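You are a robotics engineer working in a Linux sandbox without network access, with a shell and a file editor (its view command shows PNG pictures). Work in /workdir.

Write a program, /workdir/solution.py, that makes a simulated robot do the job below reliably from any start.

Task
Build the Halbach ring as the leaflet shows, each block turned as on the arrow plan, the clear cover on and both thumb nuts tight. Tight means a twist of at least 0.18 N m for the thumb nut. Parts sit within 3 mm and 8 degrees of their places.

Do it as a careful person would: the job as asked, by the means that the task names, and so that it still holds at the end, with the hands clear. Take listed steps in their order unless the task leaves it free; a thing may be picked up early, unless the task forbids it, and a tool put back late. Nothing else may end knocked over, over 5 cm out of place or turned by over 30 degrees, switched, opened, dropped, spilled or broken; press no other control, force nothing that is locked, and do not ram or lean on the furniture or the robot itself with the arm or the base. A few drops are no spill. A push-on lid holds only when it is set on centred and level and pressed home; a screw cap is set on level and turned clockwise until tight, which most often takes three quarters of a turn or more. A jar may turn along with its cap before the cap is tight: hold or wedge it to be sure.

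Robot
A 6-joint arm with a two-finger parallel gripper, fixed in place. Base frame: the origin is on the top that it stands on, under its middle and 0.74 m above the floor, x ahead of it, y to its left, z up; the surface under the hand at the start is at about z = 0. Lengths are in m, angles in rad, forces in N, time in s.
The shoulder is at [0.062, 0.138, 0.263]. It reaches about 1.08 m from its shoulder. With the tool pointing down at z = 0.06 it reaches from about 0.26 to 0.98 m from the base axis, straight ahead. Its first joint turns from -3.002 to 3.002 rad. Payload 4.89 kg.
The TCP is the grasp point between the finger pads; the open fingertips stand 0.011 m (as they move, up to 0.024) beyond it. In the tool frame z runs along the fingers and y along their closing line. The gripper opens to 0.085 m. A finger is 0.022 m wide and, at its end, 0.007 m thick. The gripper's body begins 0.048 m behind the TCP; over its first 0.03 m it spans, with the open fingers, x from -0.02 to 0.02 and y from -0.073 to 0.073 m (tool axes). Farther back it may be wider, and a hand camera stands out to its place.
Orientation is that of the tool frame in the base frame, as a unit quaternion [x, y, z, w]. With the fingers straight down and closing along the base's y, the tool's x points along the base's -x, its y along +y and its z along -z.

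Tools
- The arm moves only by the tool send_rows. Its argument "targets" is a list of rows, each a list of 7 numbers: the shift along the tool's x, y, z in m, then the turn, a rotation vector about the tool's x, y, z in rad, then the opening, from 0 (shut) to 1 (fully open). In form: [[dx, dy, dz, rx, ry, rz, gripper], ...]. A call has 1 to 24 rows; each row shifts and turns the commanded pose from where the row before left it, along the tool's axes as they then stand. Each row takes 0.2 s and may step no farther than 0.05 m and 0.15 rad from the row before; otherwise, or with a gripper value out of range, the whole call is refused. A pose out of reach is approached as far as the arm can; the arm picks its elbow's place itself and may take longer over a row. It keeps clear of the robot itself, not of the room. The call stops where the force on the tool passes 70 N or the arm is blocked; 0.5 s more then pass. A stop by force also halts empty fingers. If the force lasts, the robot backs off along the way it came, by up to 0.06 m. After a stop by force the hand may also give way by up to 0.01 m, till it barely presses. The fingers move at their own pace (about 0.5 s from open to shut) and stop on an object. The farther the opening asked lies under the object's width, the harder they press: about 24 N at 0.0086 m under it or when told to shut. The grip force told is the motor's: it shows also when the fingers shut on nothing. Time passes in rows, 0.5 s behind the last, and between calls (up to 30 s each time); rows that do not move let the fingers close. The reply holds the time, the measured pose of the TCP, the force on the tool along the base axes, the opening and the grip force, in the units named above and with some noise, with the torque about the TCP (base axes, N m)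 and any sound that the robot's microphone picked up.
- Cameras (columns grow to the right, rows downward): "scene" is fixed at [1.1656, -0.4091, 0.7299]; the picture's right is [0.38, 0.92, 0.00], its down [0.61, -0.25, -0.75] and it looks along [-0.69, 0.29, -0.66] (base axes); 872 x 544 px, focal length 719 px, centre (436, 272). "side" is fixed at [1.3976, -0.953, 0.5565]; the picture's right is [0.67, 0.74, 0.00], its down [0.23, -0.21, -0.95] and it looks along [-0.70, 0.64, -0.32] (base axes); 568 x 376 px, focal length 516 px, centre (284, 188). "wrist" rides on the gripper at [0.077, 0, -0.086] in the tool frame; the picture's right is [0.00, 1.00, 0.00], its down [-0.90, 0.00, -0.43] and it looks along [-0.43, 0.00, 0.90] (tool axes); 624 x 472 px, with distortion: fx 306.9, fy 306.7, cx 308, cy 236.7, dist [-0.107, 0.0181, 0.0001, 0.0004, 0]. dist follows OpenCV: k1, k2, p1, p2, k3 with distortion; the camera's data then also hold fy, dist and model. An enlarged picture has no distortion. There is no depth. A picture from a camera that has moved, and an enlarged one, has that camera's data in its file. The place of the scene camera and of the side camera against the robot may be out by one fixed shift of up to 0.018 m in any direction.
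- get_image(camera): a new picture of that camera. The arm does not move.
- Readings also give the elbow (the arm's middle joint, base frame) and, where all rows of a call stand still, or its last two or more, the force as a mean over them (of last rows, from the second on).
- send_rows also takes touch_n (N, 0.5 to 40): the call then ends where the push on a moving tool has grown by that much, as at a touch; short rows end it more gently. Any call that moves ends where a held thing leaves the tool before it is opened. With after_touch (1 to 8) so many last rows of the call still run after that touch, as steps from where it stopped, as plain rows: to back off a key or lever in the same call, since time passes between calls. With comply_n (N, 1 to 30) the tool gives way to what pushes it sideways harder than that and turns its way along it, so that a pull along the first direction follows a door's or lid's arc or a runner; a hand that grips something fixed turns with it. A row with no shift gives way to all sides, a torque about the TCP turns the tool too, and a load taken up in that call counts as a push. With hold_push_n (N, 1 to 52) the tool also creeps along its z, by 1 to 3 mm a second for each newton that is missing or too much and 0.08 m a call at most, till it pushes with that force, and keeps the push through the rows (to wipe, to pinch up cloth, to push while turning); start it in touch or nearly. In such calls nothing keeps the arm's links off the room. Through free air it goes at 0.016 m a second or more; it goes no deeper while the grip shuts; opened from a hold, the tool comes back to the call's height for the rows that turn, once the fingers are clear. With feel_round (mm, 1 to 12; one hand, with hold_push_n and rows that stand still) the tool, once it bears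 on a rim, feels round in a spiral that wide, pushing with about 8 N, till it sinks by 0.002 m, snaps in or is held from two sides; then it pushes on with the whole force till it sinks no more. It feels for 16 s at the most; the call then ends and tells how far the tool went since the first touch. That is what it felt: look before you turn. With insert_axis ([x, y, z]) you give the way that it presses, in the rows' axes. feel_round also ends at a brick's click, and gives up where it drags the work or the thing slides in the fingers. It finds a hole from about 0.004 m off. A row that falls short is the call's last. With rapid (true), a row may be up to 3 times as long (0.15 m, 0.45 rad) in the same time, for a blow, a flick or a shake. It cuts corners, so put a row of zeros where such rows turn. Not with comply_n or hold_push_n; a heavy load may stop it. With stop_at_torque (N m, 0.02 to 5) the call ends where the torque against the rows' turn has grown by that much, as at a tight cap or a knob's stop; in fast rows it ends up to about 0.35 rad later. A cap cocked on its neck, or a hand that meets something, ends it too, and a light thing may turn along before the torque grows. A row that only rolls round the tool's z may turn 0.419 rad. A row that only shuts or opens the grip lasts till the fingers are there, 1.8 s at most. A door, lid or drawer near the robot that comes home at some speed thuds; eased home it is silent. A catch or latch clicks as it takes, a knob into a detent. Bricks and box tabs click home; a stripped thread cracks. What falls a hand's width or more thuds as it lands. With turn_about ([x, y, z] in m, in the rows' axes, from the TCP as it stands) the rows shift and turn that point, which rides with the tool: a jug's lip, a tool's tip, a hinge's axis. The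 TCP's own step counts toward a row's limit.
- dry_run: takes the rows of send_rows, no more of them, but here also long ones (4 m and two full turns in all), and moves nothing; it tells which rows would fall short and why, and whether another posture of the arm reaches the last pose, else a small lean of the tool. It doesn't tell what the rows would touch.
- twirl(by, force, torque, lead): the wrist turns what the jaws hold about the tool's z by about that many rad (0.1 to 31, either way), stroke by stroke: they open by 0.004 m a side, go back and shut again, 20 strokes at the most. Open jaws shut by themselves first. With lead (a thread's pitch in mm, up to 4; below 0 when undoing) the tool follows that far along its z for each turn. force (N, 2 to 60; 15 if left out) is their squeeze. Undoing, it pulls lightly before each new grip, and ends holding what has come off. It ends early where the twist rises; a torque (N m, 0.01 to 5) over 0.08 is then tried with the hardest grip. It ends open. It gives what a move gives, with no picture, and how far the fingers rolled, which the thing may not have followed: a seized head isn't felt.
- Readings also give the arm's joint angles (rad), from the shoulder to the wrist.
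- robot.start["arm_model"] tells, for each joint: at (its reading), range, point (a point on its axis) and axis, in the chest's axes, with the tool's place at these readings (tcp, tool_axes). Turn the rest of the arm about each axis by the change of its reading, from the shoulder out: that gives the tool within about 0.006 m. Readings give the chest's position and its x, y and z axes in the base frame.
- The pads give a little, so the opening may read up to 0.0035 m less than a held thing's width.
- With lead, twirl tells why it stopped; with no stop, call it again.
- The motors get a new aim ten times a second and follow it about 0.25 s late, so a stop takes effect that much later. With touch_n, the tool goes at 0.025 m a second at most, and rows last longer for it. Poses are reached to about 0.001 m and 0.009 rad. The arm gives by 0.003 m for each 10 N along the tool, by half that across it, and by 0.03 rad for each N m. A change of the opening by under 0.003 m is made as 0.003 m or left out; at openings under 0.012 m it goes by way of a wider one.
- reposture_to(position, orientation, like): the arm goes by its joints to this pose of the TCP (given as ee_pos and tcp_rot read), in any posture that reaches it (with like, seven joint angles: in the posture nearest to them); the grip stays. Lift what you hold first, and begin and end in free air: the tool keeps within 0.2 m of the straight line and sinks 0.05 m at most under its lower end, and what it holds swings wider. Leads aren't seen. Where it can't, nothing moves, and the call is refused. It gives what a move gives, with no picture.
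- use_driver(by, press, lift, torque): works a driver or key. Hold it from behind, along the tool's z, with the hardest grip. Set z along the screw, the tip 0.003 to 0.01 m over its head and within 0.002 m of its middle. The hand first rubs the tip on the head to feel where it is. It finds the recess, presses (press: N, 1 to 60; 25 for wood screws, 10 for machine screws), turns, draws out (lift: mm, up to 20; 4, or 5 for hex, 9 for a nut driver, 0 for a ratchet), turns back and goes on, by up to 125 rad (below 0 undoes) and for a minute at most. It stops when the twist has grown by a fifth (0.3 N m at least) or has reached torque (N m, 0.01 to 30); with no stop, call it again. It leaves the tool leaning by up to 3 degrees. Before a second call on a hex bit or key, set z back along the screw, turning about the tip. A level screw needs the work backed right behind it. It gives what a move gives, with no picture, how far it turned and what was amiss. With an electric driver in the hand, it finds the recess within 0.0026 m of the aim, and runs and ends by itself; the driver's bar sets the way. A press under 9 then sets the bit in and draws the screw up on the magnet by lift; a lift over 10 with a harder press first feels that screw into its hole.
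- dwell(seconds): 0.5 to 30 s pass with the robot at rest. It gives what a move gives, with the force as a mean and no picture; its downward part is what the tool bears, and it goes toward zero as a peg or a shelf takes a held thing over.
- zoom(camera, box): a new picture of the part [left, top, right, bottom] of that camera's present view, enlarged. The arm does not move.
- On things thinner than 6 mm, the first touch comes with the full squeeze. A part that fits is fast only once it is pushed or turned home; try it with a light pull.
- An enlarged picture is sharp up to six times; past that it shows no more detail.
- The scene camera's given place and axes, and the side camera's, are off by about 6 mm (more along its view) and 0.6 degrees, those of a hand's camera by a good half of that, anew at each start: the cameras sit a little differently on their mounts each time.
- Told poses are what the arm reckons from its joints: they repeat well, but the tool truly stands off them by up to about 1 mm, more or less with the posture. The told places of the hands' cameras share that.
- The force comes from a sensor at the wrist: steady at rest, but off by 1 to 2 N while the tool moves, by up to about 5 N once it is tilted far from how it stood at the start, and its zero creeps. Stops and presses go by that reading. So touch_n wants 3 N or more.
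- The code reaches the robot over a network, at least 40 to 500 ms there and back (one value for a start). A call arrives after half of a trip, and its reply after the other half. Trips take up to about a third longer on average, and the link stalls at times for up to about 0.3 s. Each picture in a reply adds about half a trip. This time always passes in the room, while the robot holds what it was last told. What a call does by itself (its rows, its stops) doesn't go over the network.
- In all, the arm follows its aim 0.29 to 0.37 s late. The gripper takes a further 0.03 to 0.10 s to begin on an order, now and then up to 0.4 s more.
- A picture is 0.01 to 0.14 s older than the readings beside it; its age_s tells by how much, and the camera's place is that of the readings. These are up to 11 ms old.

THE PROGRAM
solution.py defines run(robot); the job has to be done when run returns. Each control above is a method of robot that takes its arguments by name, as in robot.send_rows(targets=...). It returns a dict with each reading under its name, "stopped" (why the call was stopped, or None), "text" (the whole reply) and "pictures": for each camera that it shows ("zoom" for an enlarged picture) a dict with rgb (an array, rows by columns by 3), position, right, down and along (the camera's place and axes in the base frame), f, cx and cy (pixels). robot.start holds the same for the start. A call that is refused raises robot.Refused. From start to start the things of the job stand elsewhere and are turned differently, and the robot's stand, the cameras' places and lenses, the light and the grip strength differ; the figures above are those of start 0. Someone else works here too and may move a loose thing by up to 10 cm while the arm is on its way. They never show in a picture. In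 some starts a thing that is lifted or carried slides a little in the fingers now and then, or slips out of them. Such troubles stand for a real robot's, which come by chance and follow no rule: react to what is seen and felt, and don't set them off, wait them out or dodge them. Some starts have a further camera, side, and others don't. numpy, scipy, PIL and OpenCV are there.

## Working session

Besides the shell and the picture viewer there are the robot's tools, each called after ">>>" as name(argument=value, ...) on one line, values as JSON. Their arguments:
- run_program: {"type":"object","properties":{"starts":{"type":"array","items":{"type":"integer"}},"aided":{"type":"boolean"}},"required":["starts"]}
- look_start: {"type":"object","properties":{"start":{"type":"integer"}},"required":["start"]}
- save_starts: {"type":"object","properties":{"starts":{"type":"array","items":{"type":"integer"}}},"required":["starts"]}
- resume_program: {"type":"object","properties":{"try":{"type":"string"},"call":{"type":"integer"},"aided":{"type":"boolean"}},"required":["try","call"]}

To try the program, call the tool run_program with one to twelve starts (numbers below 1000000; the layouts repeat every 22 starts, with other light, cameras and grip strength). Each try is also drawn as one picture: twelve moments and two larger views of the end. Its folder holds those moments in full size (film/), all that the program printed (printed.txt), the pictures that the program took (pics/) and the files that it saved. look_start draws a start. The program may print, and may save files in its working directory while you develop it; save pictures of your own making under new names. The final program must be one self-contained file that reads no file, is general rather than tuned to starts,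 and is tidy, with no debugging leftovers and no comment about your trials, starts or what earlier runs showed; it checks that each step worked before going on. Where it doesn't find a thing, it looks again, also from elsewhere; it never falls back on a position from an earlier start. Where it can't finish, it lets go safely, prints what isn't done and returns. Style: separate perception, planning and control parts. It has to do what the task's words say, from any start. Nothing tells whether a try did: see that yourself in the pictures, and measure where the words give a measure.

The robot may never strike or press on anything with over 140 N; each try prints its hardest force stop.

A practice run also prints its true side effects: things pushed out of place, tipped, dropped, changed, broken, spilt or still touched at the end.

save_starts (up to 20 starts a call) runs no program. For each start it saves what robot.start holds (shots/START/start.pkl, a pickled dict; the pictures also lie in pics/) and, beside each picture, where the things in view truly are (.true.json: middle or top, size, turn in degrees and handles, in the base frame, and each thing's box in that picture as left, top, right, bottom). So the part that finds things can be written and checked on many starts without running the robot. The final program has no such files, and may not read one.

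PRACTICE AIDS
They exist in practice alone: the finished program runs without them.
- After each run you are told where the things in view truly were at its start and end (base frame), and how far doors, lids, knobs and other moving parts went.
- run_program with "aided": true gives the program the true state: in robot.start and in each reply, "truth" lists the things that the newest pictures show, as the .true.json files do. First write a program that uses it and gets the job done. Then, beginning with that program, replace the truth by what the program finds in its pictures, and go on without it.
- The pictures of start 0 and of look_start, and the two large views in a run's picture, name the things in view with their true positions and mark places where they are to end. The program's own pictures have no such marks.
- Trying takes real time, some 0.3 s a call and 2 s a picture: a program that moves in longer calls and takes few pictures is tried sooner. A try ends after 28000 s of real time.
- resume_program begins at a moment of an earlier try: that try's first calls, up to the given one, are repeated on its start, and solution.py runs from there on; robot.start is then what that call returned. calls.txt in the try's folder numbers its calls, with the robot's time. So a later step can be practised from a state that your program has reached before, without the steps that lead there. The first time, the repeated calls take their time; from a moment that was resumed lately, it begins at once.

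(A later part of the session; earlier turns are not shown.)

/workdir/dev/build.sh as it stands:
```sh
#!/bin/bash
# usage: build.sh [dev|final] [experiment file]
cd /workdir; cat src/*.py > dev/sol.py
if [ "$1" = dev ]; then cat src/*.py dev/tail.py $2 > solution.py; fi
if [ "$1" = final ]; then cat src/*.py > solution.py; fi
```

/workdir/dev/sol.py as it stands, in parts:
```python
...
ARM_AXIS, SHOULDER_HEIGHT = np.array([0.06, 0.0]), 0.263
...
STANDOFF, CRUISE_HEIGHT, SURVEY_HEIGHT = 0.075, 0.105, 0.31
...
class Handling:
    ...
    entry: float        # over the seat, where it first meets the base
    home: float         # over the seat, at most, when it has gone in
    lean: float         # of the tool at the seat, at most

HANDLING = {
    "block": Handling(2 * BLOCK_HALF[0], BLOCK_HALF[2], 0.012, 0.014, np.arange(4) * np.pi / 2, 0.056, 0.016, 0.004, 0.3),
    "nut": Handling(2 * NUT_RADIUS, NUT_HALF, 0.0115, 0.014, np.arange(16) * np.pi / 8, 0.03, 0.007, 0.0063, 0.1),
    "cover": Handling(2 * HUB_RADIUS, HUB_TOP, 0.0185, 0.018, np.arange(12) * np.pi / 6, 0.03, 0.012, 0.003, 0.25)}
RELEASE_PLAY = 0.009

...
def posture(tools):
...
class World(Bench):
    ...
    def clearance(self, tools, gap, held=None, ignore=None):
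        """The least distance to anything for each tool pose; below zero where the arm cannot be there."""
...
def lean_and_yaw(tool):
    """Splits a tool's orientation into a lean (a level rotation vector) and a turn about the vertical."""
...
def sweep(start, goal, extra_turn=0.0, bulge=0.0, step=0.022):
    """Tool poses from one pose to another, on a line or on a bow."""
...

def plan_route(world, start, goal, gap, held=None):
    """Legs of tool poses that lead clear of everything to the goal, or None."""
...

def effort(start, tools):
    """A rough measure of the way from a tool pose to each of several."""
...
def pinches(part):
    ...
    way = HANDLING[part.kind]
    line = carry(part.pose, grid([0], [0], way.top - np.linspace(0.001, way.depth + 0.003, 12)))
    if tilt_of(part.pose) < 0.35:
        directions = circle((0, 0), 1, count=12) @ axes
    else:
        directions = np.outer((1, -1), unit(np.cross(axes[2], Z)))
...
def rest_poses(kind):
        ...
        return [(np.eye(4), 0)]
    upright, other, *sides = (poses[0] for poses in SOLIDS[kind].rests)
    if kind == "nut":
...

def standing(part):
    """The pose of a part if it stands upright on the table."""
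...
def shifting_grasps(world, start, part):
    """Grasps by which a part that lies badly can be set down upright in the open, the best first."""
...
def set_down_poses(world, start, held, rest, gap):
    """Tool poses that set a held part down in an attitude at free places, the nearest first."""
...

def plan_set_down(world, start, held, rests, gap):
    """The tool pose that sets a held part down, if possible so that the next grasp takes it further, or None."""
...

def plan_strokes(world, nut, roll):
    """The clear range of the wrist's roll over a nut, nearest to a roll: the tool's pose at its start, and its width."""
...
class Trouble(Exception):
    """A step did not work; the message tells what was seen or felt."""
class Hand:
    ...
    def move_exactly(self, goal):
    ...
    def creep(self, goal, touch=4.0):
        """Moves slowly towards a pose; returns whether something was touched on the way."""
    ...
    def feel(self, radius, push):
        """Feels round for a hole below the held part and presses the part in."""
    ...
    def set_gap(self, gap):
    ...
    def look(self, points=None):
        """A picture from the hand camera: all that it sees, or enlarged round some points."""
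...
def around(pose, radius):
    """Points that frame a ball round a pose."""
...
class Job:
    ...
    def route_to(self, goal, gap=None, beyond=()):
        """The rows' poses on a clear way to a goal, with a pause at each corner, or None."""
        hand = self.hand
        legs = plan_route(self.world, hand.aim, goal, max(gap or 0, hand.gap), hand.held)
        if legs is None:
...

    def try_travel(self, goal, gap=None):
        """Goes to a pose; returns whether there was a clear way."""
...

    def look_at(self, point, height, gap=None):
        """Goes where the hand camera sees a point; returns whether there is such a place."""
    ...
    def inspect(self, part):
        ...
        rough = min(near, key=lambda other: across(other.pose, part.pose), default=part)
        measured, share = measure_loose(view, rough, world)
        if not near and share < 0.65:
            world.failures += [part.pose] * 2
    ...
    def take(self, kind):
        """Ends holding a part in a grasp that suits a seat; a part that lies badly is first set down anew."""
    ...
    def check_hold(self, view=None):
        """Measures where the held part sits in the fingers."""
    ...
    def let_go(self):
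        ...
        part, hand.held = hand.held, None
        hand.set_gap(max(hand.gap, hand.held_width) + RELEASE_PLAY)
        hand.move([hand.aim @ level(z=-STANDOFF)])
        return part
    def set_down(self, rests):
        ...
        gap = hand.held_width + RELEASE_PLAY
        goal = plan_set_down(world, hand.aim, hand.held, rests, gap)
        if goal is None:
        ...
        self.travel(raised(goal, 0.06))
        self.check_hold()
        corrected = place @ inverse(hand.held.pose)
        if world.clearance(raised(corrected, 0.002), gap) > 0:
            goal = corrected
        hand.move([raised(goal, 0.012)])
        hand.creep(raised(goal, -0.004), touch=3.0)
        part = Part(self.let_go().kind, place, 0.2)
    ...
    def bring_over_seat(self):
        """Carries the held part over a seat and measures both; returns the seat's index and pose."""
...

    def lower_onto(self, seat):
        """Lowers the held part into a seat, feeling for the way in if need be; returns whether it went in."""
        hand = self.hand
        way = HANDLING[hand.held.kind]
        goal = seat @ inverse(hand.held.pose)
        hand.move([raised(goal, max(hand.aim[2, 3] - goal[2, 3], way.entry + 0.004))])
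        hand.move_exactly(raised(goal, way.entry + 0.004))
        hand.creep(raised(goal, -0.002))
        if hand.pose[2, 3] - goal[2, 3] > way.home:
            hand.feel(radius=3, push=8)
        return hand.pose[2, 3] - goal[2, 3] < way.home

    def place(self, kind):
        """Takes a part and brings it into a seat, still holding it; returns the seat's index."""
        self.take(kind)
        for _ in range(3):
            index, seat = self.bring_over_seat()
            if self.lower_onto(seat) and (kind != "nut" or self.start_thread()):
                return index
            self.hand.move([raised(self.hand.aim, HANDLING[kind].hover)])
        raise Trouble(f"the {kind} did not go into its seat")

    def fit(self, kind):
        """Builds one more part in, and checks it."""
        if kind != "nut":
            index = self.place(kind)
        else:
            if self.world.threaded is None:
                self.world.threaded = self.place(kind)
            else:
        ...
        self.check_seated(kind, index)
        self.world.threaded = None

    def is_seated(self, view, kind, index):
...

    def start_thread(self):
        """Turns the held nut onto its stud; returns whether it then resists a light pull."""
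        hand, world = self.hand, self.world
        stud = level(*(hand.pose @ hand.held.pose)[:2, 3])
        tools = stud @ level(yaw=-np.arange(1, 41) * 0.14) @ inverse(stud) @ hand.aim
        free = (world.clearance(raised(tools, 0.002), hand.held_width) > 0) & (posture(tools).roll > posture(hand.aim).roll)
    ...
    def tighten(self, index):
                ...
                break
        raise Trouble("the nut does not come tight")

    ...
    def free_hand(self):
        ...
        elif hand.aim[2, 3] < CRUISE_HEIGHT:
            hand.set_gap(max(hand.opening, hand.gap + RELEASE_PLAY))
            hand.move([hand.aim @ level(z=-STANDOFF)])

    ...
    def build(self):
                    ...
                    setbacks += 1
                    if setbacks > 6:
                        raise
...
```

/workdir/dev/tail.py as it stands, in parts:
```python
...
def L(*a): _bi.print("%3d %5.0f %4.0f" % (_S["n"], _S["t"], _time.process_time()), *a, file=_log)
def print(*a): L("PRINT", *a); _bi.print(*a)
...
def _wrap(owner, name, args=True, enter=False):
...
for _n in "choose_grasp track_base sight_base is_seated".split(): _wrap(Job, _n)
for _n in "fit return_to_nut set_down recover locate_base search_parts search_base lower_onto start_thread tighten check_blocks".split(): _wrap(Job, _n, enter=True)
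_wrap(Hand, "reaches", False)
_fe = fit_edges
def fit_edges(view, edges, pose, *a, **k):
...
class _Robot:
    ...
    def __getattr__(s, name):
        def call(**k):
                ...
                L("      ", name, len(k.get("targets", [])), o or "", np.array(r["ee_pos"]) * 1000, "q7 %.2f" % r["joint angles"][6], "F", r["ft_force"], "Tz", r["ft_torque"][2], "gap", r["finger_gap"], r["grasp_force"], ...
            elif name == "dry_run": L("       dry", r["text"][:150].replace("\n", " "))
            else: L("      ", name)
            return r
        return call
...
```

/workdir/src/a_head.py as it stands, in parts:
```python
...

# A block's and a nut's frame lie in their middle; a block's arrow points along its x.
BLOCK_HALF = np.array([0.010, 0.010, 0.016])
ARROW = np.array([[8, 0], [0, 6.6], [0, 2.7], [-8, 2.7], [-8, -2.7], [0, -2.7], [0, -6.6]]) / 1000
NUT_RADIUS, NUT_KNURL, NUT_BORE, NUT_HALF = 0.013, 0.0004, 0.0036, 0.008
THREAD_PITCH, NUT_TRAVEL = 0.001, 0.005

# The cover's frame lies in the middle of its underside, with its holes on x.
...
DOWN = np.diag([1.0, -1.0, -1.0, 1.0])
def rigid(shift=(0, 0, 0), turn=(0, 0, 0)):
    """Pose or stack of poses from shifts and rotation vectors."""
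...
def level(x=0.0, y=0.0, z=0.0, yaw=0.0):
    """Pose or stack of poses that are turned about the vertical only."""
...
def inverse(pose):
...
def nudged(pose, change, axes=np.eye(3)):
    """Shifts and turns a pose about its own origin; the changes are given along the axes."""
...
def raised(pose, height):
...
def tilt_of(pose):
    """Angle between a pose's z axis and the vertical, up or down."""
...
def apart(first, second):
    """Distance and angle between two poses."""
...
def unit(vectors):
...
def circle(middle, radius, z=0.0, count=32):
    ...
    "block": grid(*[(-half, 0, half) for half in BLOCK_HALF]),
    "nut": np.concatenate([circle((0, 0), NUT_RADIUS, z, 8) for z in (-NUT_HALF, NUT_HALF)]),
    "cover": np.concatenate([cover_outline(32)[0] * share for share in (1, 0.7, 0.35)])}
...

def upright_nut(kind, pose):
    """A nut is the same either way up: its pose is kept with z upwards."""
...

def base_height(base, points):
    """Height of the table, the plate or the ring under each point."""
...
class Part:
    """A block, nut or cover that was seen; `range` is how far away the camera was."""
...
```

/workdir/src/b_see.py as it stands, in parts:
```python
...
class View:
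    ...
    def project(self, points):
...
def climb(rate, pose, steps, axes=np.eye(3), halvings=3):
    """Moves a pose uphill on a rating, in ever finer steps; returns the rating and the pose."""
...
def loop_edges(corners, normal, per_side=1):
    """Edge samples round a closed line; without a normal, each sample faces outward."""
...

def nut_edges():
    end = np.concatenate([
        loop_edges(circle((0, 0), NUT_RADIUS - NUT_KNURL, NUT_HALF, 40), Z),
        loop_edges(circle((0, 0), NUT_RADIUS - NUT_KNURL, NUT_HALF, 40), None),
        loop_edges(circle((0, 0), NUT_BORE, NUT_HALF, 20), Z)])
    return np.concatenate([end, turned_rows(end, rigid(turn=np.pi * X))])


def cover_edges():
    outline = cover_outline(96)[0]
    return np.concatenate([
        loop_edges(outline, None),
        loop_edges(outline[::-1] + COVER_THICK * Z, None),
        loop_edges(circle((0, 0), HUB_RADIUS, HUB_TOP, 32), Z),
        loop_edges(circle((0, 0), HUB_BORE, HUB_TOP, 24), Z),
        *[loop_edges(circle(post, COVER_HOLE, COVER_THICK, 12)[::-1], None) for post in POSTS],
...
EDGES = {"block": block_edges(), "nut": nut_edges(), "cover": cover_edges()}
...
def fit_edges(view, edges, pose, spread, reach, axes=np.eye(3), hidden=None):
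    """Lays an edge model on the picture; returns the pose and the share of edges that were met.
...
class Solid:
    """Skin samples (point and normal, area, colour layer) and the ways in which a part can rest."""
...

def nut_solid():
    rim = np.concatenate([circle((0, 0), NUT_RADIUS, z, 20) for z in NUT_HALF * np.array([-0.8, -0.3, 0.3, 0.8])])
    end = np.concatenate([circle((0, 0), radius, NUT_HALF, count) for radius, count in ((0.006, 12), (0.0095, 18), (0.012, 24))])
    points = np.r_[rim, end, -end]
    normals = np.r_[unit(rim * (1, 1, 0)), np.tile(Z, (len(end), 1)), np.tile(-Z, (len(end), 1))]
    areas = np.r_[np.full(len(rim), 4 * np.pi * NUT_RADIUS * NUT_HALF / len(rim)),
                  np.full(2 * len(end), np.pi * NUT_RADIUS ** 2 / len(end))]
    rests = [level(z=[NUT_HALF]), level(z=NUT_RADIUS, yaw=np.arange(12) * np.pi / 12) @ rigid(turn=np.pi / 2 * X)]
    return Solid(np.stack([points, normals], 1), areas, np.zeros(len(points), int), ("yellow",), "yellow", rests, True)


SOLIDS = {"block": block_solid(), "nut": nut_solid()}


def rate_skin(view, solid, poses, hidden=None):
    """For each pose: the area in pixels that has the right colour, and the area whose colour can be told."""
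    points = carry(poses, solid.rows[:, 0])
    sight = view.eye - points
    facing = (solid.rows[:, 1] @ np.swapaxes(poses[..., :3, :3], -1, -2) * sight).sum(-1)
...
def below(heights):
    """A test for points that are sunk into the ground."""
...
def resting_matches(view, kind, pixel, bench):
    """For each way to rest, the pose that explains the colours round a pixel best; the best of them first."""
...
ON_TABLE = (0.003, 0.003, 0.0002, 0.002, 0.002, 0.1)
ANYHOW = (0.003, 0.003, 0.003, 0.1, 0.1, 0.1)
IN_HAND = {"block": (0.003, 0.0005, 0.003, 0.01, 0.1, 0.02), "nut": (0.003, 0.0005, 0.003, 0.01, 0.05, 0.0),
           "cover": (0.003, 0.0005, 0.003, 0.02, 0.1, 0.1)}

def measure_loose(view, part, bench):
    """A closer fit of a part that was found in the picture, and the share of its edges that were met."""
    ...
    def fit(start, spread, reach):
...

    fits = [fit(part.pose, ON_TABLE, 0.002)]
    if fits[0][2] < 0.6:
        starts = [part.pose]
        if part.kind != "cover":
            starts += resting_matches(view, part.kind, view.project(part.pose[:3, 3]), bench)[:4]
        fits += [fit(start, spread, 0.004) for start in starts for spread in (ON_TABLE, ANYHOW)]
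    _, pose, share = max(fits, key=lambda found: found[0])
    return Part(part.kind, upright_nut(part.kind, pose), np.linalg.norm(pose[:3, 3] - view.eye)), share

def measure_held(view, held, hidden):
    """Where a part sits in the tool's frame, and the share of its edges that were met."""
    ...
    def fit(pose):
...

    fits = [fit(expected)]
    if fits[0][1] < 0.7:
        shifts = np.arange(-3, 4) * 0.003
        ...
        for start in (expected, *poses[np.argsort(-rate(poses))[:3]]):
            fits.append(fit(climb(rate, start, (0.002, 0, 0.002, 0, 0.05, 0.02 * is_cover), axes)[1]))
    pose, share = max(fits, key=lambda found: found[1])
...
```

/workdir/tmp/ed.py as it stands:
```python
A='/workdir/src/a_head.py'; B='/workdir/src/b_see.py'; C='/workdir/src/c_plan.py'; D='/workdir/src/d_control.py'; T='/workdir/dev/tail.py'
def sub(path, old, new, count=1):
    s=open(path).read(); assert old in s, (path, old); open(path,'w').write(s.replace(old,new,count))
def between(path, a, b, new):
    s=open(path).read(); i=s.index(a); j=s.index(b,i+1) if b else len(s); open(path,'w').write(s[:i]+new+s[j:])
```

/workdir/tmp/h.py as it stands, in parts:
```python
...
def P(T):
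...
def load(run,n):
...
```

View /workdir/tmp/o.png

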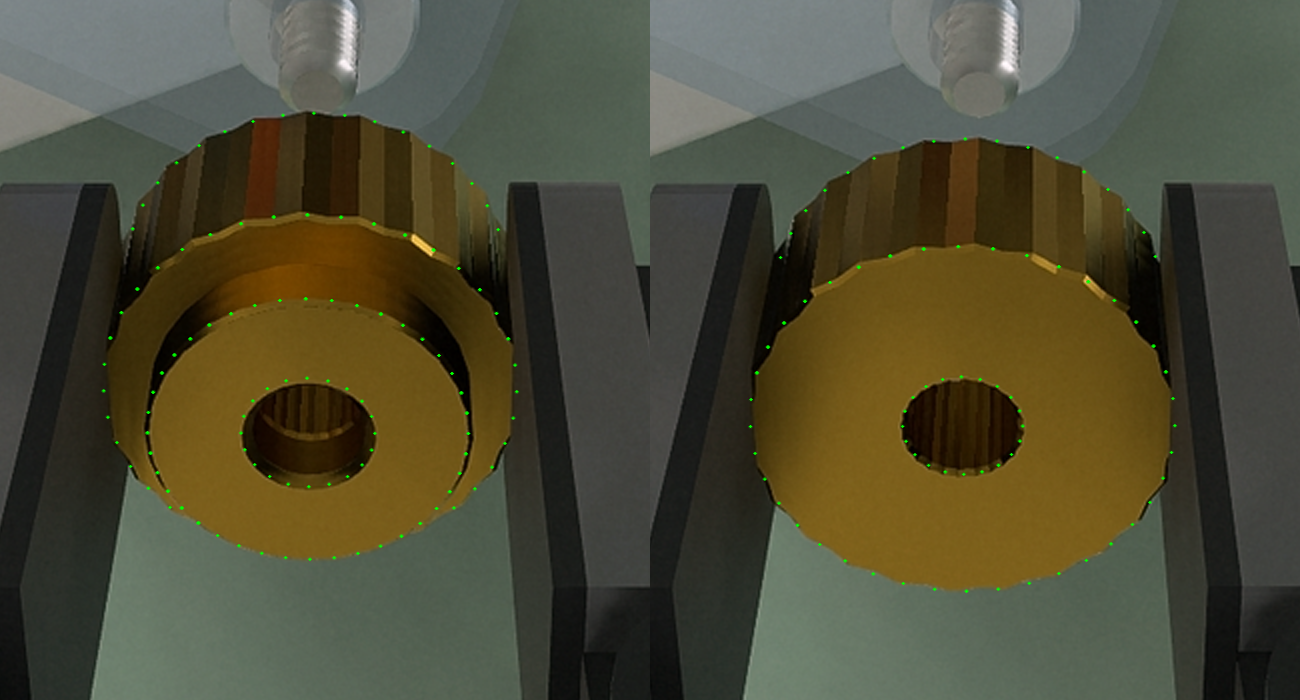

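```bash
cd /workdir; cat > tmp/e2.py <<'E'
from ed import *
# ---------- head
sub(A,'NUT_RADIUS, NUT_KNURL, NUT_BORE, NUT_HALF = 0.013, 0.0004, 0.0036, 0.008\n','NUT_RADIUS, NUT_KNURL, NUT_BORE, NUT_HALF = 0.013, 0.0004, 0.0036, 0.008\nCOLLAR_RADIUS, COLLAR_BORE, COLLAR_TOP = 0.0095, 0.004, -0.004\n')
sub(A,"# A block's and a nut's frame lie in their middle; a block's arrow points along its x.","# A block's and a nut's frame lie in their middle; a block's arrow points along its x, a nut's collar is below.")
between(A,'def upright_nut','def base_height','')
sub(A,'''    "nut": np.concatenate([circle((0, 0), NUT_RADIUS, z, 8) for z in (-NUT_HALF, NUT_HALF)]),''','''    "nut": np.concatenate([circle((0, 0), radius, z, 8) for radius, z in (
        (NUT_RADIUS, NUT_HALF), (NUT_RADIUS, COLLAR_TOP), (COLLAR_RADIUS, -NUT_HALF))]),''')
# ---------- see
between(B,'def nut_edges','def cover_edges','''def nut_edges():
    def ring(radius, z, outward, upward):
        edges = loop_edges(circle((0, 0), radius, z, 40 if radius > COLLAR_BORE else 20), None)
        edges[:, 2] = unit(outward * edges[:, 2] + upward * Z)
        return edges

    rim = NUT_RADIUS - NUT_KNURL
    step = (COLLAR_TOP + NUT_HALF, COLLAR_RADIUS - rim)
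    return np.concatenate([
        ring(NUT_BORE, NUT_HALF, 0, 1), ring(rim, NUT_HALF, 0, 1), ring(rim, NUT_HALF, 1, 0),
        ring(rim, COLLAR_TOP, 1, 0), ring(rim, COLLAR_TOP, *step), ring(COLLAR_RADIUS, -NUT_HALF, *step),
        ring(COLLAR_RADIUS, -NUT_HALF, 0, -1), ring(COLLAR_BORE, -NUT_HALF, 0, -1)])


''')
between(B,'def nut_solid','SOLIDS =','''def nut_solid():
    profile = np.array([(NUT_BORE, NUT_HALF), (NUT_RADIUS, NUT_HALF), (NUT_RADIUS, COLLAR_TOP), (COLLAR_RADIUS, COLLAR_TOP),
                        (COLLAR_RADIUS, -NUT_HALF), (COLLAR_BORE, -NUT_HALF)])
    rows, areas = [], []
    around_axis = circle((0, 0), 1, count=20)
    for start, side in zip(profile, np.diff(profile, axis=0)):
        length = np.linalg.norm(side)
        count = round(length / 0.003)
        for radius, z in start + np.outer((np.arange(count) + 0.5) / count, side):
            rows.append(np.stack([radius * around_axis + z * Z, (side[0] * Z - side[1] * around_axis) / length], 1))
            areas.append(np.full(len(around_axis), 2 * np.pi * radius * length / count / len(around_axis)))
    rests = [level(z=[NUT_HALF]), level(z=[NUT_HALF]) @ DOWN,
             level(z=NUT_RADIUS, yaw=np.arange(24) * np.pi / 12) @ rigid(turn=np.pi / 2 * X)]
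    areas = np.concatenate(areas)
    return Solid(np.concatenate(rows), areas, np.zeros(len(areas), int), ("yellow",), "yellow", rests, True)


''')
between(B,'    fits = [fit(part.pose, ON_TABLE, 0.002)]','def measure_held','''    fits = [fit(start, ON_TABLE, 0.002) for start in look_alikes(part.kind, part.pose)]
    if max(share for _, _, share in fits) < 0.7:
        starts = look_alikes(part.kind, part.pose)
        if part.kind != "cover":
            for match in resting_matches(view, part.kind, view.project(part.pose[:3, 3]), bench)[:4]:
                starts += look_alikes(part.kind, match)
        fits += [fit(start, spread, 0.004) for start in starts for spread in (ON_TABLE, ANYHOW)]
    _, pose, share = max(fits, key=lambda found: found[0])
    return Part(part.kind, pose, np.linalg.norm(pose[:3, 3] - view.eye)), share


''')
sub(B,'def measure_loose','''def look_alikes(kind, pose):
    """The poses that a part's colours alone do not tell apart: a nut may be either way up."""
    return [pose, pose @ DOWN] if kind == "nut" else [pose]


def measure_loose''')
sub(B,'''    fits = [fit(expected)]
    if fits[0][1] < 0.7:''','''    fits = [fit(start) for start in look_alikes(held.kind, expected)]
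    if max(share for _, share in fits) < 0.7:''')
sub(B,'''            fits.append(fit(climb(rate, start, (0.002, 0, 0.002, 0, 0.05, 0.02 * is_cover), axes)[1]))''','''            match = climb(rate, start, (0.002, 0, 0.002, 0, 0.05, 0.02 * is_cover), axes)[1]
            fits += [fit(pose) for pose in look_alikes(held.kind, match)]''')
# ---------- plan
sub(C,'''    home: float         # over the seat, at most, when it has gone in
''','')
sub(C,'0.056, 0.016, 0.004, 0.3)','0.056, 0.016, 0.3)'); sub(C,'0.03, 0.007, 0.0063, 0.1)','0.03, 0.007, 0.1)'); sub(C,'0.03, 0.012, 0.003, 0.25)','0.03, 0.012, 0.25)')
sub(C,'RELEASE_PLAY = 0.009','RELEASE_PLAY, HOME_TOLERANCE = 0.009, 0.004')
between(C,'def plan_route(','def effort','''def plan_routes(world, start, goal, gap, held=None):
    """Ways clear of everything to a goal, the shortest first; each is three legs of tool poses."""
    def staged(tool, height, radius, righted):
        flat = tool[:2, 3] - ARM_AXIS
        push = unit(flat) * max(radius - np.linalg.norm(flat), 0)
        return nudged(tool, [*push, max(height - tool[2, 3], 0), *(-righted * lean_and_yaw(tool)[0])])

    ends = world.clearance(np.array([start, goal]), gap, held)
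    lowest = max(min(start[2, 3], goal[2, 3]), CRUISE_HEIGHT)
    ways = itertools.product((lowest, lowest + 0.025, lowest + 0.06, 0.22, SURVEY_HEIGHT + 0.02), (0, 0.36, 0.45),
                             (0, 0.08, -0.08, 0.17, -0.17), (0, 1))
    best_margin, best, tried = -0.004, [], set()
    for height, radius, bulge, righted in sorted(ways, key=lambda way: np.abs(np.subtract(way, (lowest, 0, 0, 0))) @ (1, 0.2, 0.6, 0.01)):
        first, last = staged(start, height, radius, righted), staged(goal, height, radius, righted)
        key = (bulge, *np.round(np.r_[first[:3, 3], last[:3, 3], first[2, 2] / 2, last[2, 2] / 2], 2))
        if key in tried:
            continue
        tried.add(key)
        for extra_turn in (0, 2 * np.pi, -2 * np.pi):
            legs = [sweep(start, first), sweep(first, last, extra_turn, bulge), sweep(last, goal)]
            tools = np.concatenate([[start], *legs])
            if abs(np.diff(posture(tools).roll)).max() > 1:
                continue
            from_ends = np.linalg.norm(tools[:, None, :3, 3] - (start[:3, 3], goal[:3, 3]), axis=-1)
            needed = np.minimum(0.01, (ends - 0.001 + 0.1 * np.maximum(from_ends - 0.04, 0)).min(1))
            margin = (world.clearance(tools, gap, held) - needed).min()
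            if margin >= 0:
                yield legs
            elif margin > best_margin:
                best_margin, best = margin, [legs]
    yield from best


''')
sub(C,'way.top - np.linspace(0.001, way.depth + 0.003, 12)','way.top - np.linspace(0.0005, way.depth, 12)')
between(C,'    upright, other, *sides =','def standing','''    upright, upside_down, *sides = (poses[0] for poses in SOLIDS[kind].rests)
    if kind == "nut":
        sides = sides[0] @ level(yaw=(np.arange(12) + 0.5) * np.pi / 6)
    return [(upright, 0), *[(side, 1) for side in sides], (upside_down, 2)]


''')
sub(C,'        directions = circle((0, 0), 1, count=12) @ axes\n','        directions = level(yaw=np.arange(12) * np.pi / 6)[:, :3, 0] @ axes\n')
sub(C,'level(yaw=(np.arange(12) + 0.5) * np.pi / 6)','level(yaw=np.arange(12) * np.pi / 6)')
between(C,'def plan_set_down(','def plan_strokes','''def plan_set_downs(world, start, held, rests, gap):
    """Tool poses that set a held part down; first those after which the next grasp takes it further."""
    for rest, turns_left in rests:
        if (rest @ inverse(held.pose))[2, 2] > -0.5:
            continue
        poorer = []
        for tool in itertools.islice(set_down_poses(world, start, held, rest, gap), 24):
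            grasps = (shifting_grasps if turns_left else direct_grasps)(world, tool, Part(held.kind, tool @ held.pose))
            if any(grasp.turns_left < max(turns_left, 1) for grasp in grasps):
                yield tool
            else:
                poorer.append(tool)
        yield from poorer


''')
# ---------- control
between(D,'        legs = plan_route(self.world','    def try_travel','''        for legs in itertools.islice(plan_routes(self.world, hand.aim, goal, max(gap or 0, hand.gap), hand.held), 3):
            poses, last = [], hand.aim
            for leg in legs:
                if max(apart(last, leg[-1])) > 0.001:
                    poses += [*leg[(len(leg) + 1) % 2::2], leg[-1]]
                    last = leg[-1]
            poses = poses[:-1] or [goal]
            if hand.reaches([*poses[::-(len(poses) // 20 + 1)][::-1], *beyond]):
                return poses
        return None

''')
sub(D,'''    def look_at(self, point''','''    def back_off(self):
        """Draws the open fingers out from among the things: along the tool, or where the arm cannot, upwards."""
        hand = self.hand
        for back, up in ((STANDOFF, 0.0), (0.03, 0.05), (0.0, STANDOFF)):
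            poses = [hand.aim @ level(z=-back), raised(hand.aim @ level(z=-back), up)]
            if hand.reaches(poses):
                hand.move(poses if up else poses[:1])
                return

    def look_at(self, point''')
sub(D,'''        hand.set_gap(max(hand.gap, hand.held_width) + RELEASE_PLAY)
        hand.move([hand.aim @ level(z=-STANDOFF)])''','''        hand.set_gap(max(hand.gap, hand.held_width) + RELEASE_PLAY)
        self.back_off()''')
sub(D,'''            hand.set_gap(max(hand.opening, hand.gap + RELEASE_PLAY))
            hand.move([hand.aim @ level(z=-STANDOFF)])''','''            hand.set_gap(max(hand.opening, hand.gap + RELEASE_PLAY))
            self.back_off()''')
between(D,'        goal = plan_set_down(world','        self.check_hold()\n        corrected','''        for goal in itertools.islice(plan_set_downs(world, hand.aim, hand.held, rests, gap), 16):
            poses = self.route_to(raised(goal, 0.06), beyond=[goal, goal @ level(z=-STANDOFF)])
            if poses is not None:
                break
        else:
            raise Trouble(f"there is no free place for the {hand.held.kind}")
        place = goal @ hand.held.pose
        hand.move(poses)
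''')
sub(D,'        if world.clearance(raised(corrected, 0.002), gap) > 0:\n','        if world.clearance(raised(corrected, 0.002), gap) > 0 and hand.reaches([corrected]):\n')
sub(D,'hand.creep(raised(goal, -0.004), touch=3.0)','hand.creep(raised(goal, -0.008), touch=3.0)')
sub(D,'''        measured, share = measure_loose(view, rough, world)
''','''        if part.kind != "cover":
            view = self.hand.look(around(rough.pose, 0.035))
        measured, share = measure_loose(view, rough, world)
''')
between(D,'    def lower_onto','    def fit(self','''    def lower_onto(self, seat):
        """Lowers the held part towards a seat until it touches; returns the tool's pose with the part home."""
        hand = self.hand
        entry = HANDLING[hand.held.kind].entry + 0.004
        goal = seat @ inverse(hand.held.pose)
        hand.move([raised(goal, max(hand.aim[2, 3] - goal[2, 3], entry))])
        hand.move_exactly(raised(goal, entry))
        hand.creep(raised(goal, -0.002))
        return goal

    def press_home(self, goal):
        """Feels for the way in if the held part has come to rest too high; returns whether it is home."""
        hand = self.hand
        if hand.pose[2, 3] - goal[2, 3] > HOME_TOLERANCE:
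            hand.feel(radius=3, push=8)
        return hand.pose[2, 3] - goal[2, 3] < HOME_TOLERANCE

    def place(self, kind):
        """Takes a part and brings it into a seat, still holding it; returns the seat's index."""
        self.take(kind)
        for attempt in range(3):
            index, seat = self.bring_over_seat()
            goal = self.lower_onto(seat)
            if self.start_thread(feel_first=attempt == 2) if kind == "nut" else self.press_home(goal):
                return index
            self.hand.move([raised(self.hand.aim, HANDLING[kind].hover)])
        raise Trouble(f"the {kind} did not go into its seat")

''')
sub(D,'    def start_thread(self):','    def start_thread(self, feel_first):')
sub(D,'''        stud = level(*(hand.pose @ hand.held.pose)[:2, 3])
''','''        if feel_first:
            hand.feel(radius=3, push=8)
        stud = level(*(hand.pose @ hand.held.pose)[:2, 3])
''')
sub(D,'''        raise Trouble("the nut does not come tight")''','''        self.world.threaded = None
        raise Trouble("the nut does not come tight")''')
sub(D,'if setbacks > 6:','if setbacks > 12:')
sub(T,'_wrap(Hand, "reaches", False)\n','')
sub(T,'''elif name == "dry_run": L("       dry", r["text"][:150].replace("\\n", " "))''','''elif name == "dry_run":
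                if "fall short" in r["text"]: L("       dry", r["text"][:150].replace("\\n", " "))''')
sub(T,'lower_onto start_thread','lower_onto press_home lift_off_base start_thread')
E
cd tmp && python3 e2.py && cd .. && dev/build.sh dev && cat > tmp/a.py <<'E'
from h import *
import re
print('held'); 
for run in ['019_start2','019_start8','018_start4','018_start5','019_start17']:
    for l in [l for l in open('runs/%s/log.txt'%run) if 'measure_held' in l and 'nut' in l][:5]:
        n=int(l.split()[0]); v=load(run,n); k,p=v.d['held']; ax=v.tool[:3,:3]; p=p.copy()
        r=[fit_edges(v,EDGES['nut'],q,IN_HAND['nut'],.0015,ax)[1] for q in look_alikes('nut',v.tool@p)]
        q,s=measure_held(v,Part(k,p),None); print(run,n,np.round(r,2),P(q),'%.2f'%s)
print('loose')
for run in ['019_start2','019_start8','018_start4','018_start5','019_start17']:
    o=[]
    for l in [l for l in open('runs/%s/log.txt'%run) if 'measure_loose' in l and 'nut' in l][:7]:
        n=int(l.split()[0]); v=load(run,n); w,h=state(run,n); x,y=map(float,re.search(r'-> \(nut\[(\S+) (\S+)',l).groups())
        r=[fit_edges(v,EDGES['nut'],q,ON_TABLE,.002)[1] for q in look_alikes('nut',level(x/1000,y/1000,.008))]; o.append('%d:%.2f/%.2f'%(n,*r))
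    print(run,*o)
w,h=state('019_start2',271)
for name,p in [('down',level(.2818,-.3117,.008)@DOWN)]+[('side',level(.2818,-.3117,.013,y)@rigid(turn=np.pi/2*X)) for y in (0,1,2,3,4,5)]:
    part=Part('nut',p); w.loose=[part]; t=time.time(); g=shifting_grasps(w,h['aim'],part); print(name,len(g),'%.1fs'%(time.time()-t),[(P(x.tool),x.turns_left,'%.0f'%np.degrees(tilt_of(x.rest@inverse(p)@x.tool))) for x in g[:2]])
E
python3 tmp/a.py
```

```text
held
019_start2 231 [0.45 0.83] [-0.5 -0.1 19.2 y-135.0 t1.4] 0.83
019_start2 242 [0.5  0.82] [-0.3 -0.1 18.9 y-135.0 t0.8] 0.82
019_start2 253 [0.78 0.44] [-0.4 -0.1 22.8 y-135.0 t176.5] 0.78
019_start2 262 [0.82 0.94] [-0.6 -0.1 19.4 y-134.9 t5.1] 0.94
019_start2 278 [0.8  0.98] [-1.6 -0.1 19.4 y0.0 t0.5] 0.98
019_start8 177 [0.92 0.24] [-8.1 0.1 17.3 y102.8 t148.3] 0.92
019_start8 190 [0.89 0.51] [0.8 0.1 18.3 y135.0 t179.5] 0.89
019_start8 202 [0.84 0.27] [0.4 -0.0 18.4 y135.0 t178.8] 0.84
019_start8 214 [0.97 0.44] [0.7 0.0 19.0 y135.0 t178.4] 0.97
019_start8 221 [0.87 0.45] [1.0 0.0 19.6 y135.0 t177.8] 0.87
018_start4 165 [0.76 0.56] [0.3 -0.1 18.8 y-180.0 t179.9] 0.76
018_start4 219 [0.93 0.64] [-6.5 -0.1 18.4 y130.5 t148.8] 0.93
018_start4 282 [0.97 0.57] [0.3 -0.1 19.2 y157.5 t179.5] 0.97
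018_start5 164 [0.85 0.46] [0.6 -0.1 19.0 y135.0 t179.6] 0.85
019_start17 174 [0.84 0.32] [0.8 0.2 18.2 y-135.0 t179.0] 0.84
019_start17 229 [0.97 0.52] [-7.2 0.1 19.5 y162.6 t148.6] 0.97
019_start17 242 [0.9  0.28] [0.3 0.1 18.7 y-180.0 t179.6] 0.90
loose
019_start2 213:0.94/0.42 223:0.83/0.86 267:0.91/0.92 271:0.80/0.73 296:0.89/0.81 300:0.85/0.78 327:0.84/0.84
019_start8 172:0.98/0.16 182:0.88/0.18 184:0.74/0.35 226:0.55/0.27 230:0.60/0.24 288:0.94/0.27 298:0.97/0.27
018_start4 159:0.96/0.37 214:1.00/0.46 224:0.16/0.38 274:0.97/0.49 276:0.98/0.44
018_start5 158:0.95/0.34
019_start17 168:0.91/0.45 222:0.90/0.43 234:0.93/0.44 236:0.92/0.47
down 80 2.0s [('[288.7 -299.7 23.2 y-120.0 t128.4]', 1, '38'), ('[281.8 -297.9 23.2 y-90.0 t128.4]', 1, '38')]
side 19 0.3s [('[281.8 -313.7 29.8 y90.0 t180.0]', 1, '0'), ('[281.8 -309.6 32.4 y90.0 t169.7]', 1, '10')]
side 24 0.4s [('[299.5 -323.1 24.1 y147.3 t138.7]', 0, '49'), ('[296.1 -320.9 30.1 y-32.7 t138.7]', 0, '49')]
side 26 0.4s [('[283.6 -310.9 32.8 y24.6 t180.0]', 1, '0'), ('[287.3 -309.2 32.4 y24.6 t169.7]', 1, '10')]
side 27 0.3s [('[284.2 -294.8 24.1 y81.9 t138.7]', 0, '49'), ('[284.6 -292.1 24.2 y-98.1 t128.4]', 0, '38')]
side 21 0.5s [('[280.3 -310.4 29.8 y-40.8 t180.0]', 1, '0'), ('[277.2 -307.7 32.4 y-40.8 t169.7]', 1, '10')]
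side 25 0.4s [('[279.9 -312.3 32.8 y16.5 t180.0]', 1, '0'), ('[283.8 -311.1 32.4 y16.5 t169.7]', 1, '10')]
```

```bash
cd /workdir && ls && wc -l src/*.py dev/*.py && cat src/a_head.py
```

```text
dev
pics
runs
shots
solution.py
src
start0
tmp
   243 src/a_head.py
   653 src/b_see.py
   424 src/c_plan.py
   763 src/d_control.py
    49 dev/geo0.py
    51 dev/lib0.py
    14 dev/lib1.py
  2083 dev/sol.py
   101 dev/tail.py
    12 dev/truth.py
  4393 total
"""Builds the Halbach ring: eight arrow blocks, the clear cover and two thumb nuts.

The file has four parts: measures and geometry, perception, planning and control.
Poses are 4 x 4 matrices in the robot's base frame; lengths are in metres.
"""
import itertools
from dataclasses import dataclass
from functools import cached_property

import cv2
import numpy as np
from scipy.optimize import least_squares
from scipy.spatial import Delaunay
from scipy.spatial.transform import Rotation

# ======================================================================================
# Measures and geometry
# ======================================================================================

PART_COUNTS = {"block": 8, "cover": 1, "nut": 2}
TIGHT_TORQUE = 0.18

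# The ring base. Its frame lies on the table under the ring, with y away from the stripe.
PLATE_MIDDLE, PLATE_HALF, PLATE_TOP = (0.0, -0.010), (0.112, 0.098), 0.014
STRIPE_MIDDLE, STRIPE_HALF = (0.0, -0.0953), (0.100, 0.0095)
RING_RADIUS, RING_BORE, RING_TOP = 0.080, 0.016, 0.030
POCKET_ANGLES = np.arange(8) * np.pi / 4
POCKETS = 0.056 * np.c_[np.cos(POCKET_ANGLES), np.sin(POCKET_ANGLES)]
POCKET_HALF = 0.0105
POSTS = np.array([[-0.094, 0.0], [0.094, 0.0]])
POST_RADIUS, POST_TOP, STUD_TOP = 0.008, 0.046, 0.058

# A block's and a nut's frame lie in their middle; a block's arrow points along its x, a nut's collar is below.
BLOCK_HALF = np.array([0.010, 0.010, 0.016])
ARROW = np.array([[8, 0], [0, 6.6], [0, 2.7], [-8, 2.7], [-8, -2.7], [0, -2.7], [0, -6.6]]) / 1000
NUT_RADIUS, NUT_KNURL, NUT_BORE, NUT_HALF = 0.013, 0.0004, 0.0036, 0.008
COLLAR_RADIUS, COLLAR_BORE, COLLAR_TOP = 0.0095, 0.004, -0.004
THREAD_PITCH, NUT_TRAVEL = 0.001, 0.005

# The cover's frame lies in the middle of its underside, with its holes on x.
COVER_RADIUS, COVER_EAR, COVER_HOLE, COVER_THICK = 0.075, 0.014, 0.004, 0.005
HUB_RADIUS, HUB_BORE, HUB_TOP = 0.022, 0.015, 0.028

# A board's frame lies in the middle of its foot, with x to the reader's right.
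BOARD_SLOPE, BOARD_LENGTH = np.radians(60), 0.303
PLAN_HALF, LEAFLET_HALF = 0.150, 0.210
PLAN_DISC, PLAN_DISC_RADIUS, PLAN_SQUARE_RADIUS = (0.0, 0.152), 0.116, 0.0845
PLAN_STRIPE_MIDDLE, PLAN_STRIPE_HALF = (0.0, 0.019), (0.1325, 0.0125)

X, Y, Z = np.eye(3)
DOWN = np.diag([1.0, -1.0, -1.0, 1.0])


def rigid(shift=(0, 0, 0), turn=(0, 0, 0)):
    """Pose or stack of poses from shifts and rotation vectors."""
    shift, turn = np.broadcast_arrays(np.asarray(shift, float), np.asarray(turn, float))
    out = np.zeros(shift.shape[:-1] + (4, 4))
    out[..., :3, :3] = Rotation.from_rotvec(turn.reshape(-1, 3).copy()).as_matrix().reshape(*shift.shape, 3)
    out[..., :3, 3] = shift
    out[..., 3, 3] = 1
    return out


def level(x=0.0, y=0.0, z=0.0, yaw=0.0):
    """Pose or stack of poses that are turned about the vertical only."""
    x, y, z, yaw = np.broadcast_arrays(x, y, z, yaw)
    return rigid(np.stack([x, y, z], -1), yaw[..., None] * Z)


def frame(x_axis, y_axis, z_axis, origin):
    out = np.eye(4)
    out[:3] = np.column_stack([x_axis, y_axis, z_axis, origin])
    return out


def inverse(pose):
    return np.linalg.inv(pose)


def carry(pose, points):
    """Takes points from the frame of a pose, or of each pose in a stack, to the outer frame."""
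    return points @ np.swapaxes(pose[..., :3, :3], -1, -2) + pose[..., None, :3, 3]


def nudged(pose, change, axes=np.eye(3)):
    """Shifts and turns a pose about its own origin; the changes are given along the axes."""
    change = np.asarray(change, float)
    out = rigid(turn=change[..., 3:] @ axes.T) @ pose
    out[..., :3, 3] = pose[:3, 3] + change[..., :3] @ axes.T
    return out


def raised(pose, height):
    return level(z=height) @ pose


def yaw_of(pose):
    return np.arctan2(pose[1, 0], pose[0, 0])


def tilt_of(pose):
    """Angle between a pose's z axis and the vertical, up or down."""
    return np.arccos(np.clip(abs(pose[..., 2, 2]), 0, 1))


def turn_of(pose):
    return Rotation.from_matrix(pose[:3, :3]).as_rotvec()


def apart(first, second):
    """Distance and angle between two poses."""
    step = inverse(first) @ second
    return np.linalg.norm(step[:3, 3]), np.linalg.norm(turn_of(step))


def across(first, second):
    """Horizontal distance between two poses."""
    return np.linalg.norm(first[..., :2, 3] - second[..., :2, 3], axis=-1)


def wrapped(angle):
    return (angle + np.pi) % (2 * np.pi) - np.pi


def unit(vectors):
    return vectors / np.maximum(np.linalg.norm(vectors, axis=-1, keepdims=True), 1e-12)


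def grid(*axes):
    return np.array(list(itertools.product(*axes)), float)


def circle(middle, radius, z=0.0, count=32):
    angles = (np.arange(count) + 0.5) * 2 * np.pi / count
    return np.c_[middle[0] + radius * np.cos(angles), middle[1] + radius * np.sin(angles), np.full(count, z)]


def rectangle(middle, half, z=0.0):
    corners = np.array([[-1, -1], [1, -1], [1, 1], [-1, 1]]) * half + middle
    return np.c_[corners, np.full(4, z)]


def patch(middle, half, z=0.0, counts=(8, 8)):
    """Points spread evenly over a rectangle."""
    spans = [m + h * ((2 * np.arange(n) + 1) / n - 1) for m, h, n in zip(middle, half, counts)]
    return grid(*spans, [z])


def cover_outline(count=48):
    """Points round the cover's underside and the outward direction at each."""
    side = np.arccos((COVER_RADIUS - COVER_EAR) / POSTS[1, 0])
    ear = np.linspace(-side, side, 12)
    belly = np.linspace(side, np.pi - side, 24)
    half = np.r_[POSTS[1] + COVER_EAR * np.c_[np.cos(ear), np.sin(ear)], COVER_RADIUS * np.c_[np.cos(belly), np.sin(belly)]]
    loop = np.r_[half, -half, half[:1]]
    run = np.r_[0, np.cumsum(np.linalg.norm(np.diff(loop, axis=0), axis=1))]
    at = np.arange(count) * run[-1] / count
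    points = np.c_[np.interp(at, run, loop[:, 0]), np.interp(at, run, loop[:, 1]), np.zeros(count)]
    return points, np.cross(unit(np.roll(points, -1, 0) - np.roll(points, 1, 0)), Z)


HULLS = {
    "block": grid(*[(-half, 0, half) for half in BLOCK_HALF]),
    "nut": np.concatenate([circle((0, 0), radius, z, 8) for radius, z in (
        (NUT_RADIUS, NUT_HALF), (NUT_RADIUS, COLLAR_TOP), (COLLAR_RADIUS, -NUT_HALF))]),
    "cover": np.concatenate([cover_outline(32)[0] * share for share in (1, 0.7, 0.35)])}


def board_face(board):
    """Frame on a board's printed face: x across, y up the slope, z out of the paper."""
    return board @ rigid(turn=BOARD_SLOPE * X)


def base_height(base, points):
    """Height of the table, the plate or the ring under each point."""
    local = (points - base[:3, 3]) @ base[:3, :2]
    on_plate = (abs(local - PLATE_MIDDLE) < PLATE_HALF).all(-1)
    return np.where(np.linalg.norm(local, axis=-1) < RING_RADIUS, RING_TOP, on_plate * PLATE_TOP)


def footprint(part, points):
    """Whether points lie over or under a part that stands upright."""
    local = (points - part.pose[:3, 3]) @ part.pose[:3, :2]
    if part.kind == "block":
        return (abs(local) < BLOCK_HALF[:2]).all(-1)
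    if part.kind == "nut":
        return np.linalg.norm(local, axis=-1) < NUT_RADIUS
    sides = circle((0, 0), 1, count=24)[:, :2]
    return (local @ sides.T < np.maximum(COVER_RADIUS, abs(sides @ POSTS[1]) + COVER_EAR)).all(-1)


@dataclass(eq=False)
class Part:
    """A block, nut or cover that was seen; `range` is how far away the camera was."""
    kind: str
    pose: np.ndarray
    range: float = 0.0


class Bench:
    """The map of the bench: the base, the boards, the loose parts and the parts built in."""

    def __init__(self):
        self.base = None
        self.boards = {}
        self.arrows = None
        self.loose = []
        self.done = set()
        self.threaded = None
        self.cover_lifted = False

    def board_list(self):
        return [(pose, {"plan": PLAN_HALF, "leaflet": LEAFLET_HALF}[name]) for name, pose in self.boards.items()]

    def seat(self, kind, index=0):
        """Where a part is to end."""
        if kind == "block":
            return self.base @ level(*POCKETS[index], PLATE_TOP + BLOCK_HALF[2], self.arrows[index])
        if kind == "nut":
            return self.base @ level(*POSTS[index], POST_TOP + COVER_THICK + NUT_HALF)
        return self.base @ level(z=POST_TOP)

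    def built(self):
        return [Part(kind, self.seat(kind, index)) for kind, index in sorted(self.done)]

    def missing(self, kind):
        return [index for index in range(PART_COUNTS[kind]) if (kind, index) not in self.done]

    def next_kind(self):
        return next((kind for kind in PART_COUNTS if self.missing(kind)), None)

    def ground(self, points):
        """Height of the highest thing under each point on which a loose part may lie."""
        heights = base_height(self.base, points)
        for part in self.built():
            if part.kind != "nut":
                top = POST_TOP + COVER_THICK * (part.kind == "cover")
                heights = np.maximum(heights, top * footprint(part, points))
        return heights

    def on_base(self, part):
        return base_height(self.base, carry(part.pose, HULLS[part.kind])).max() > 0
```

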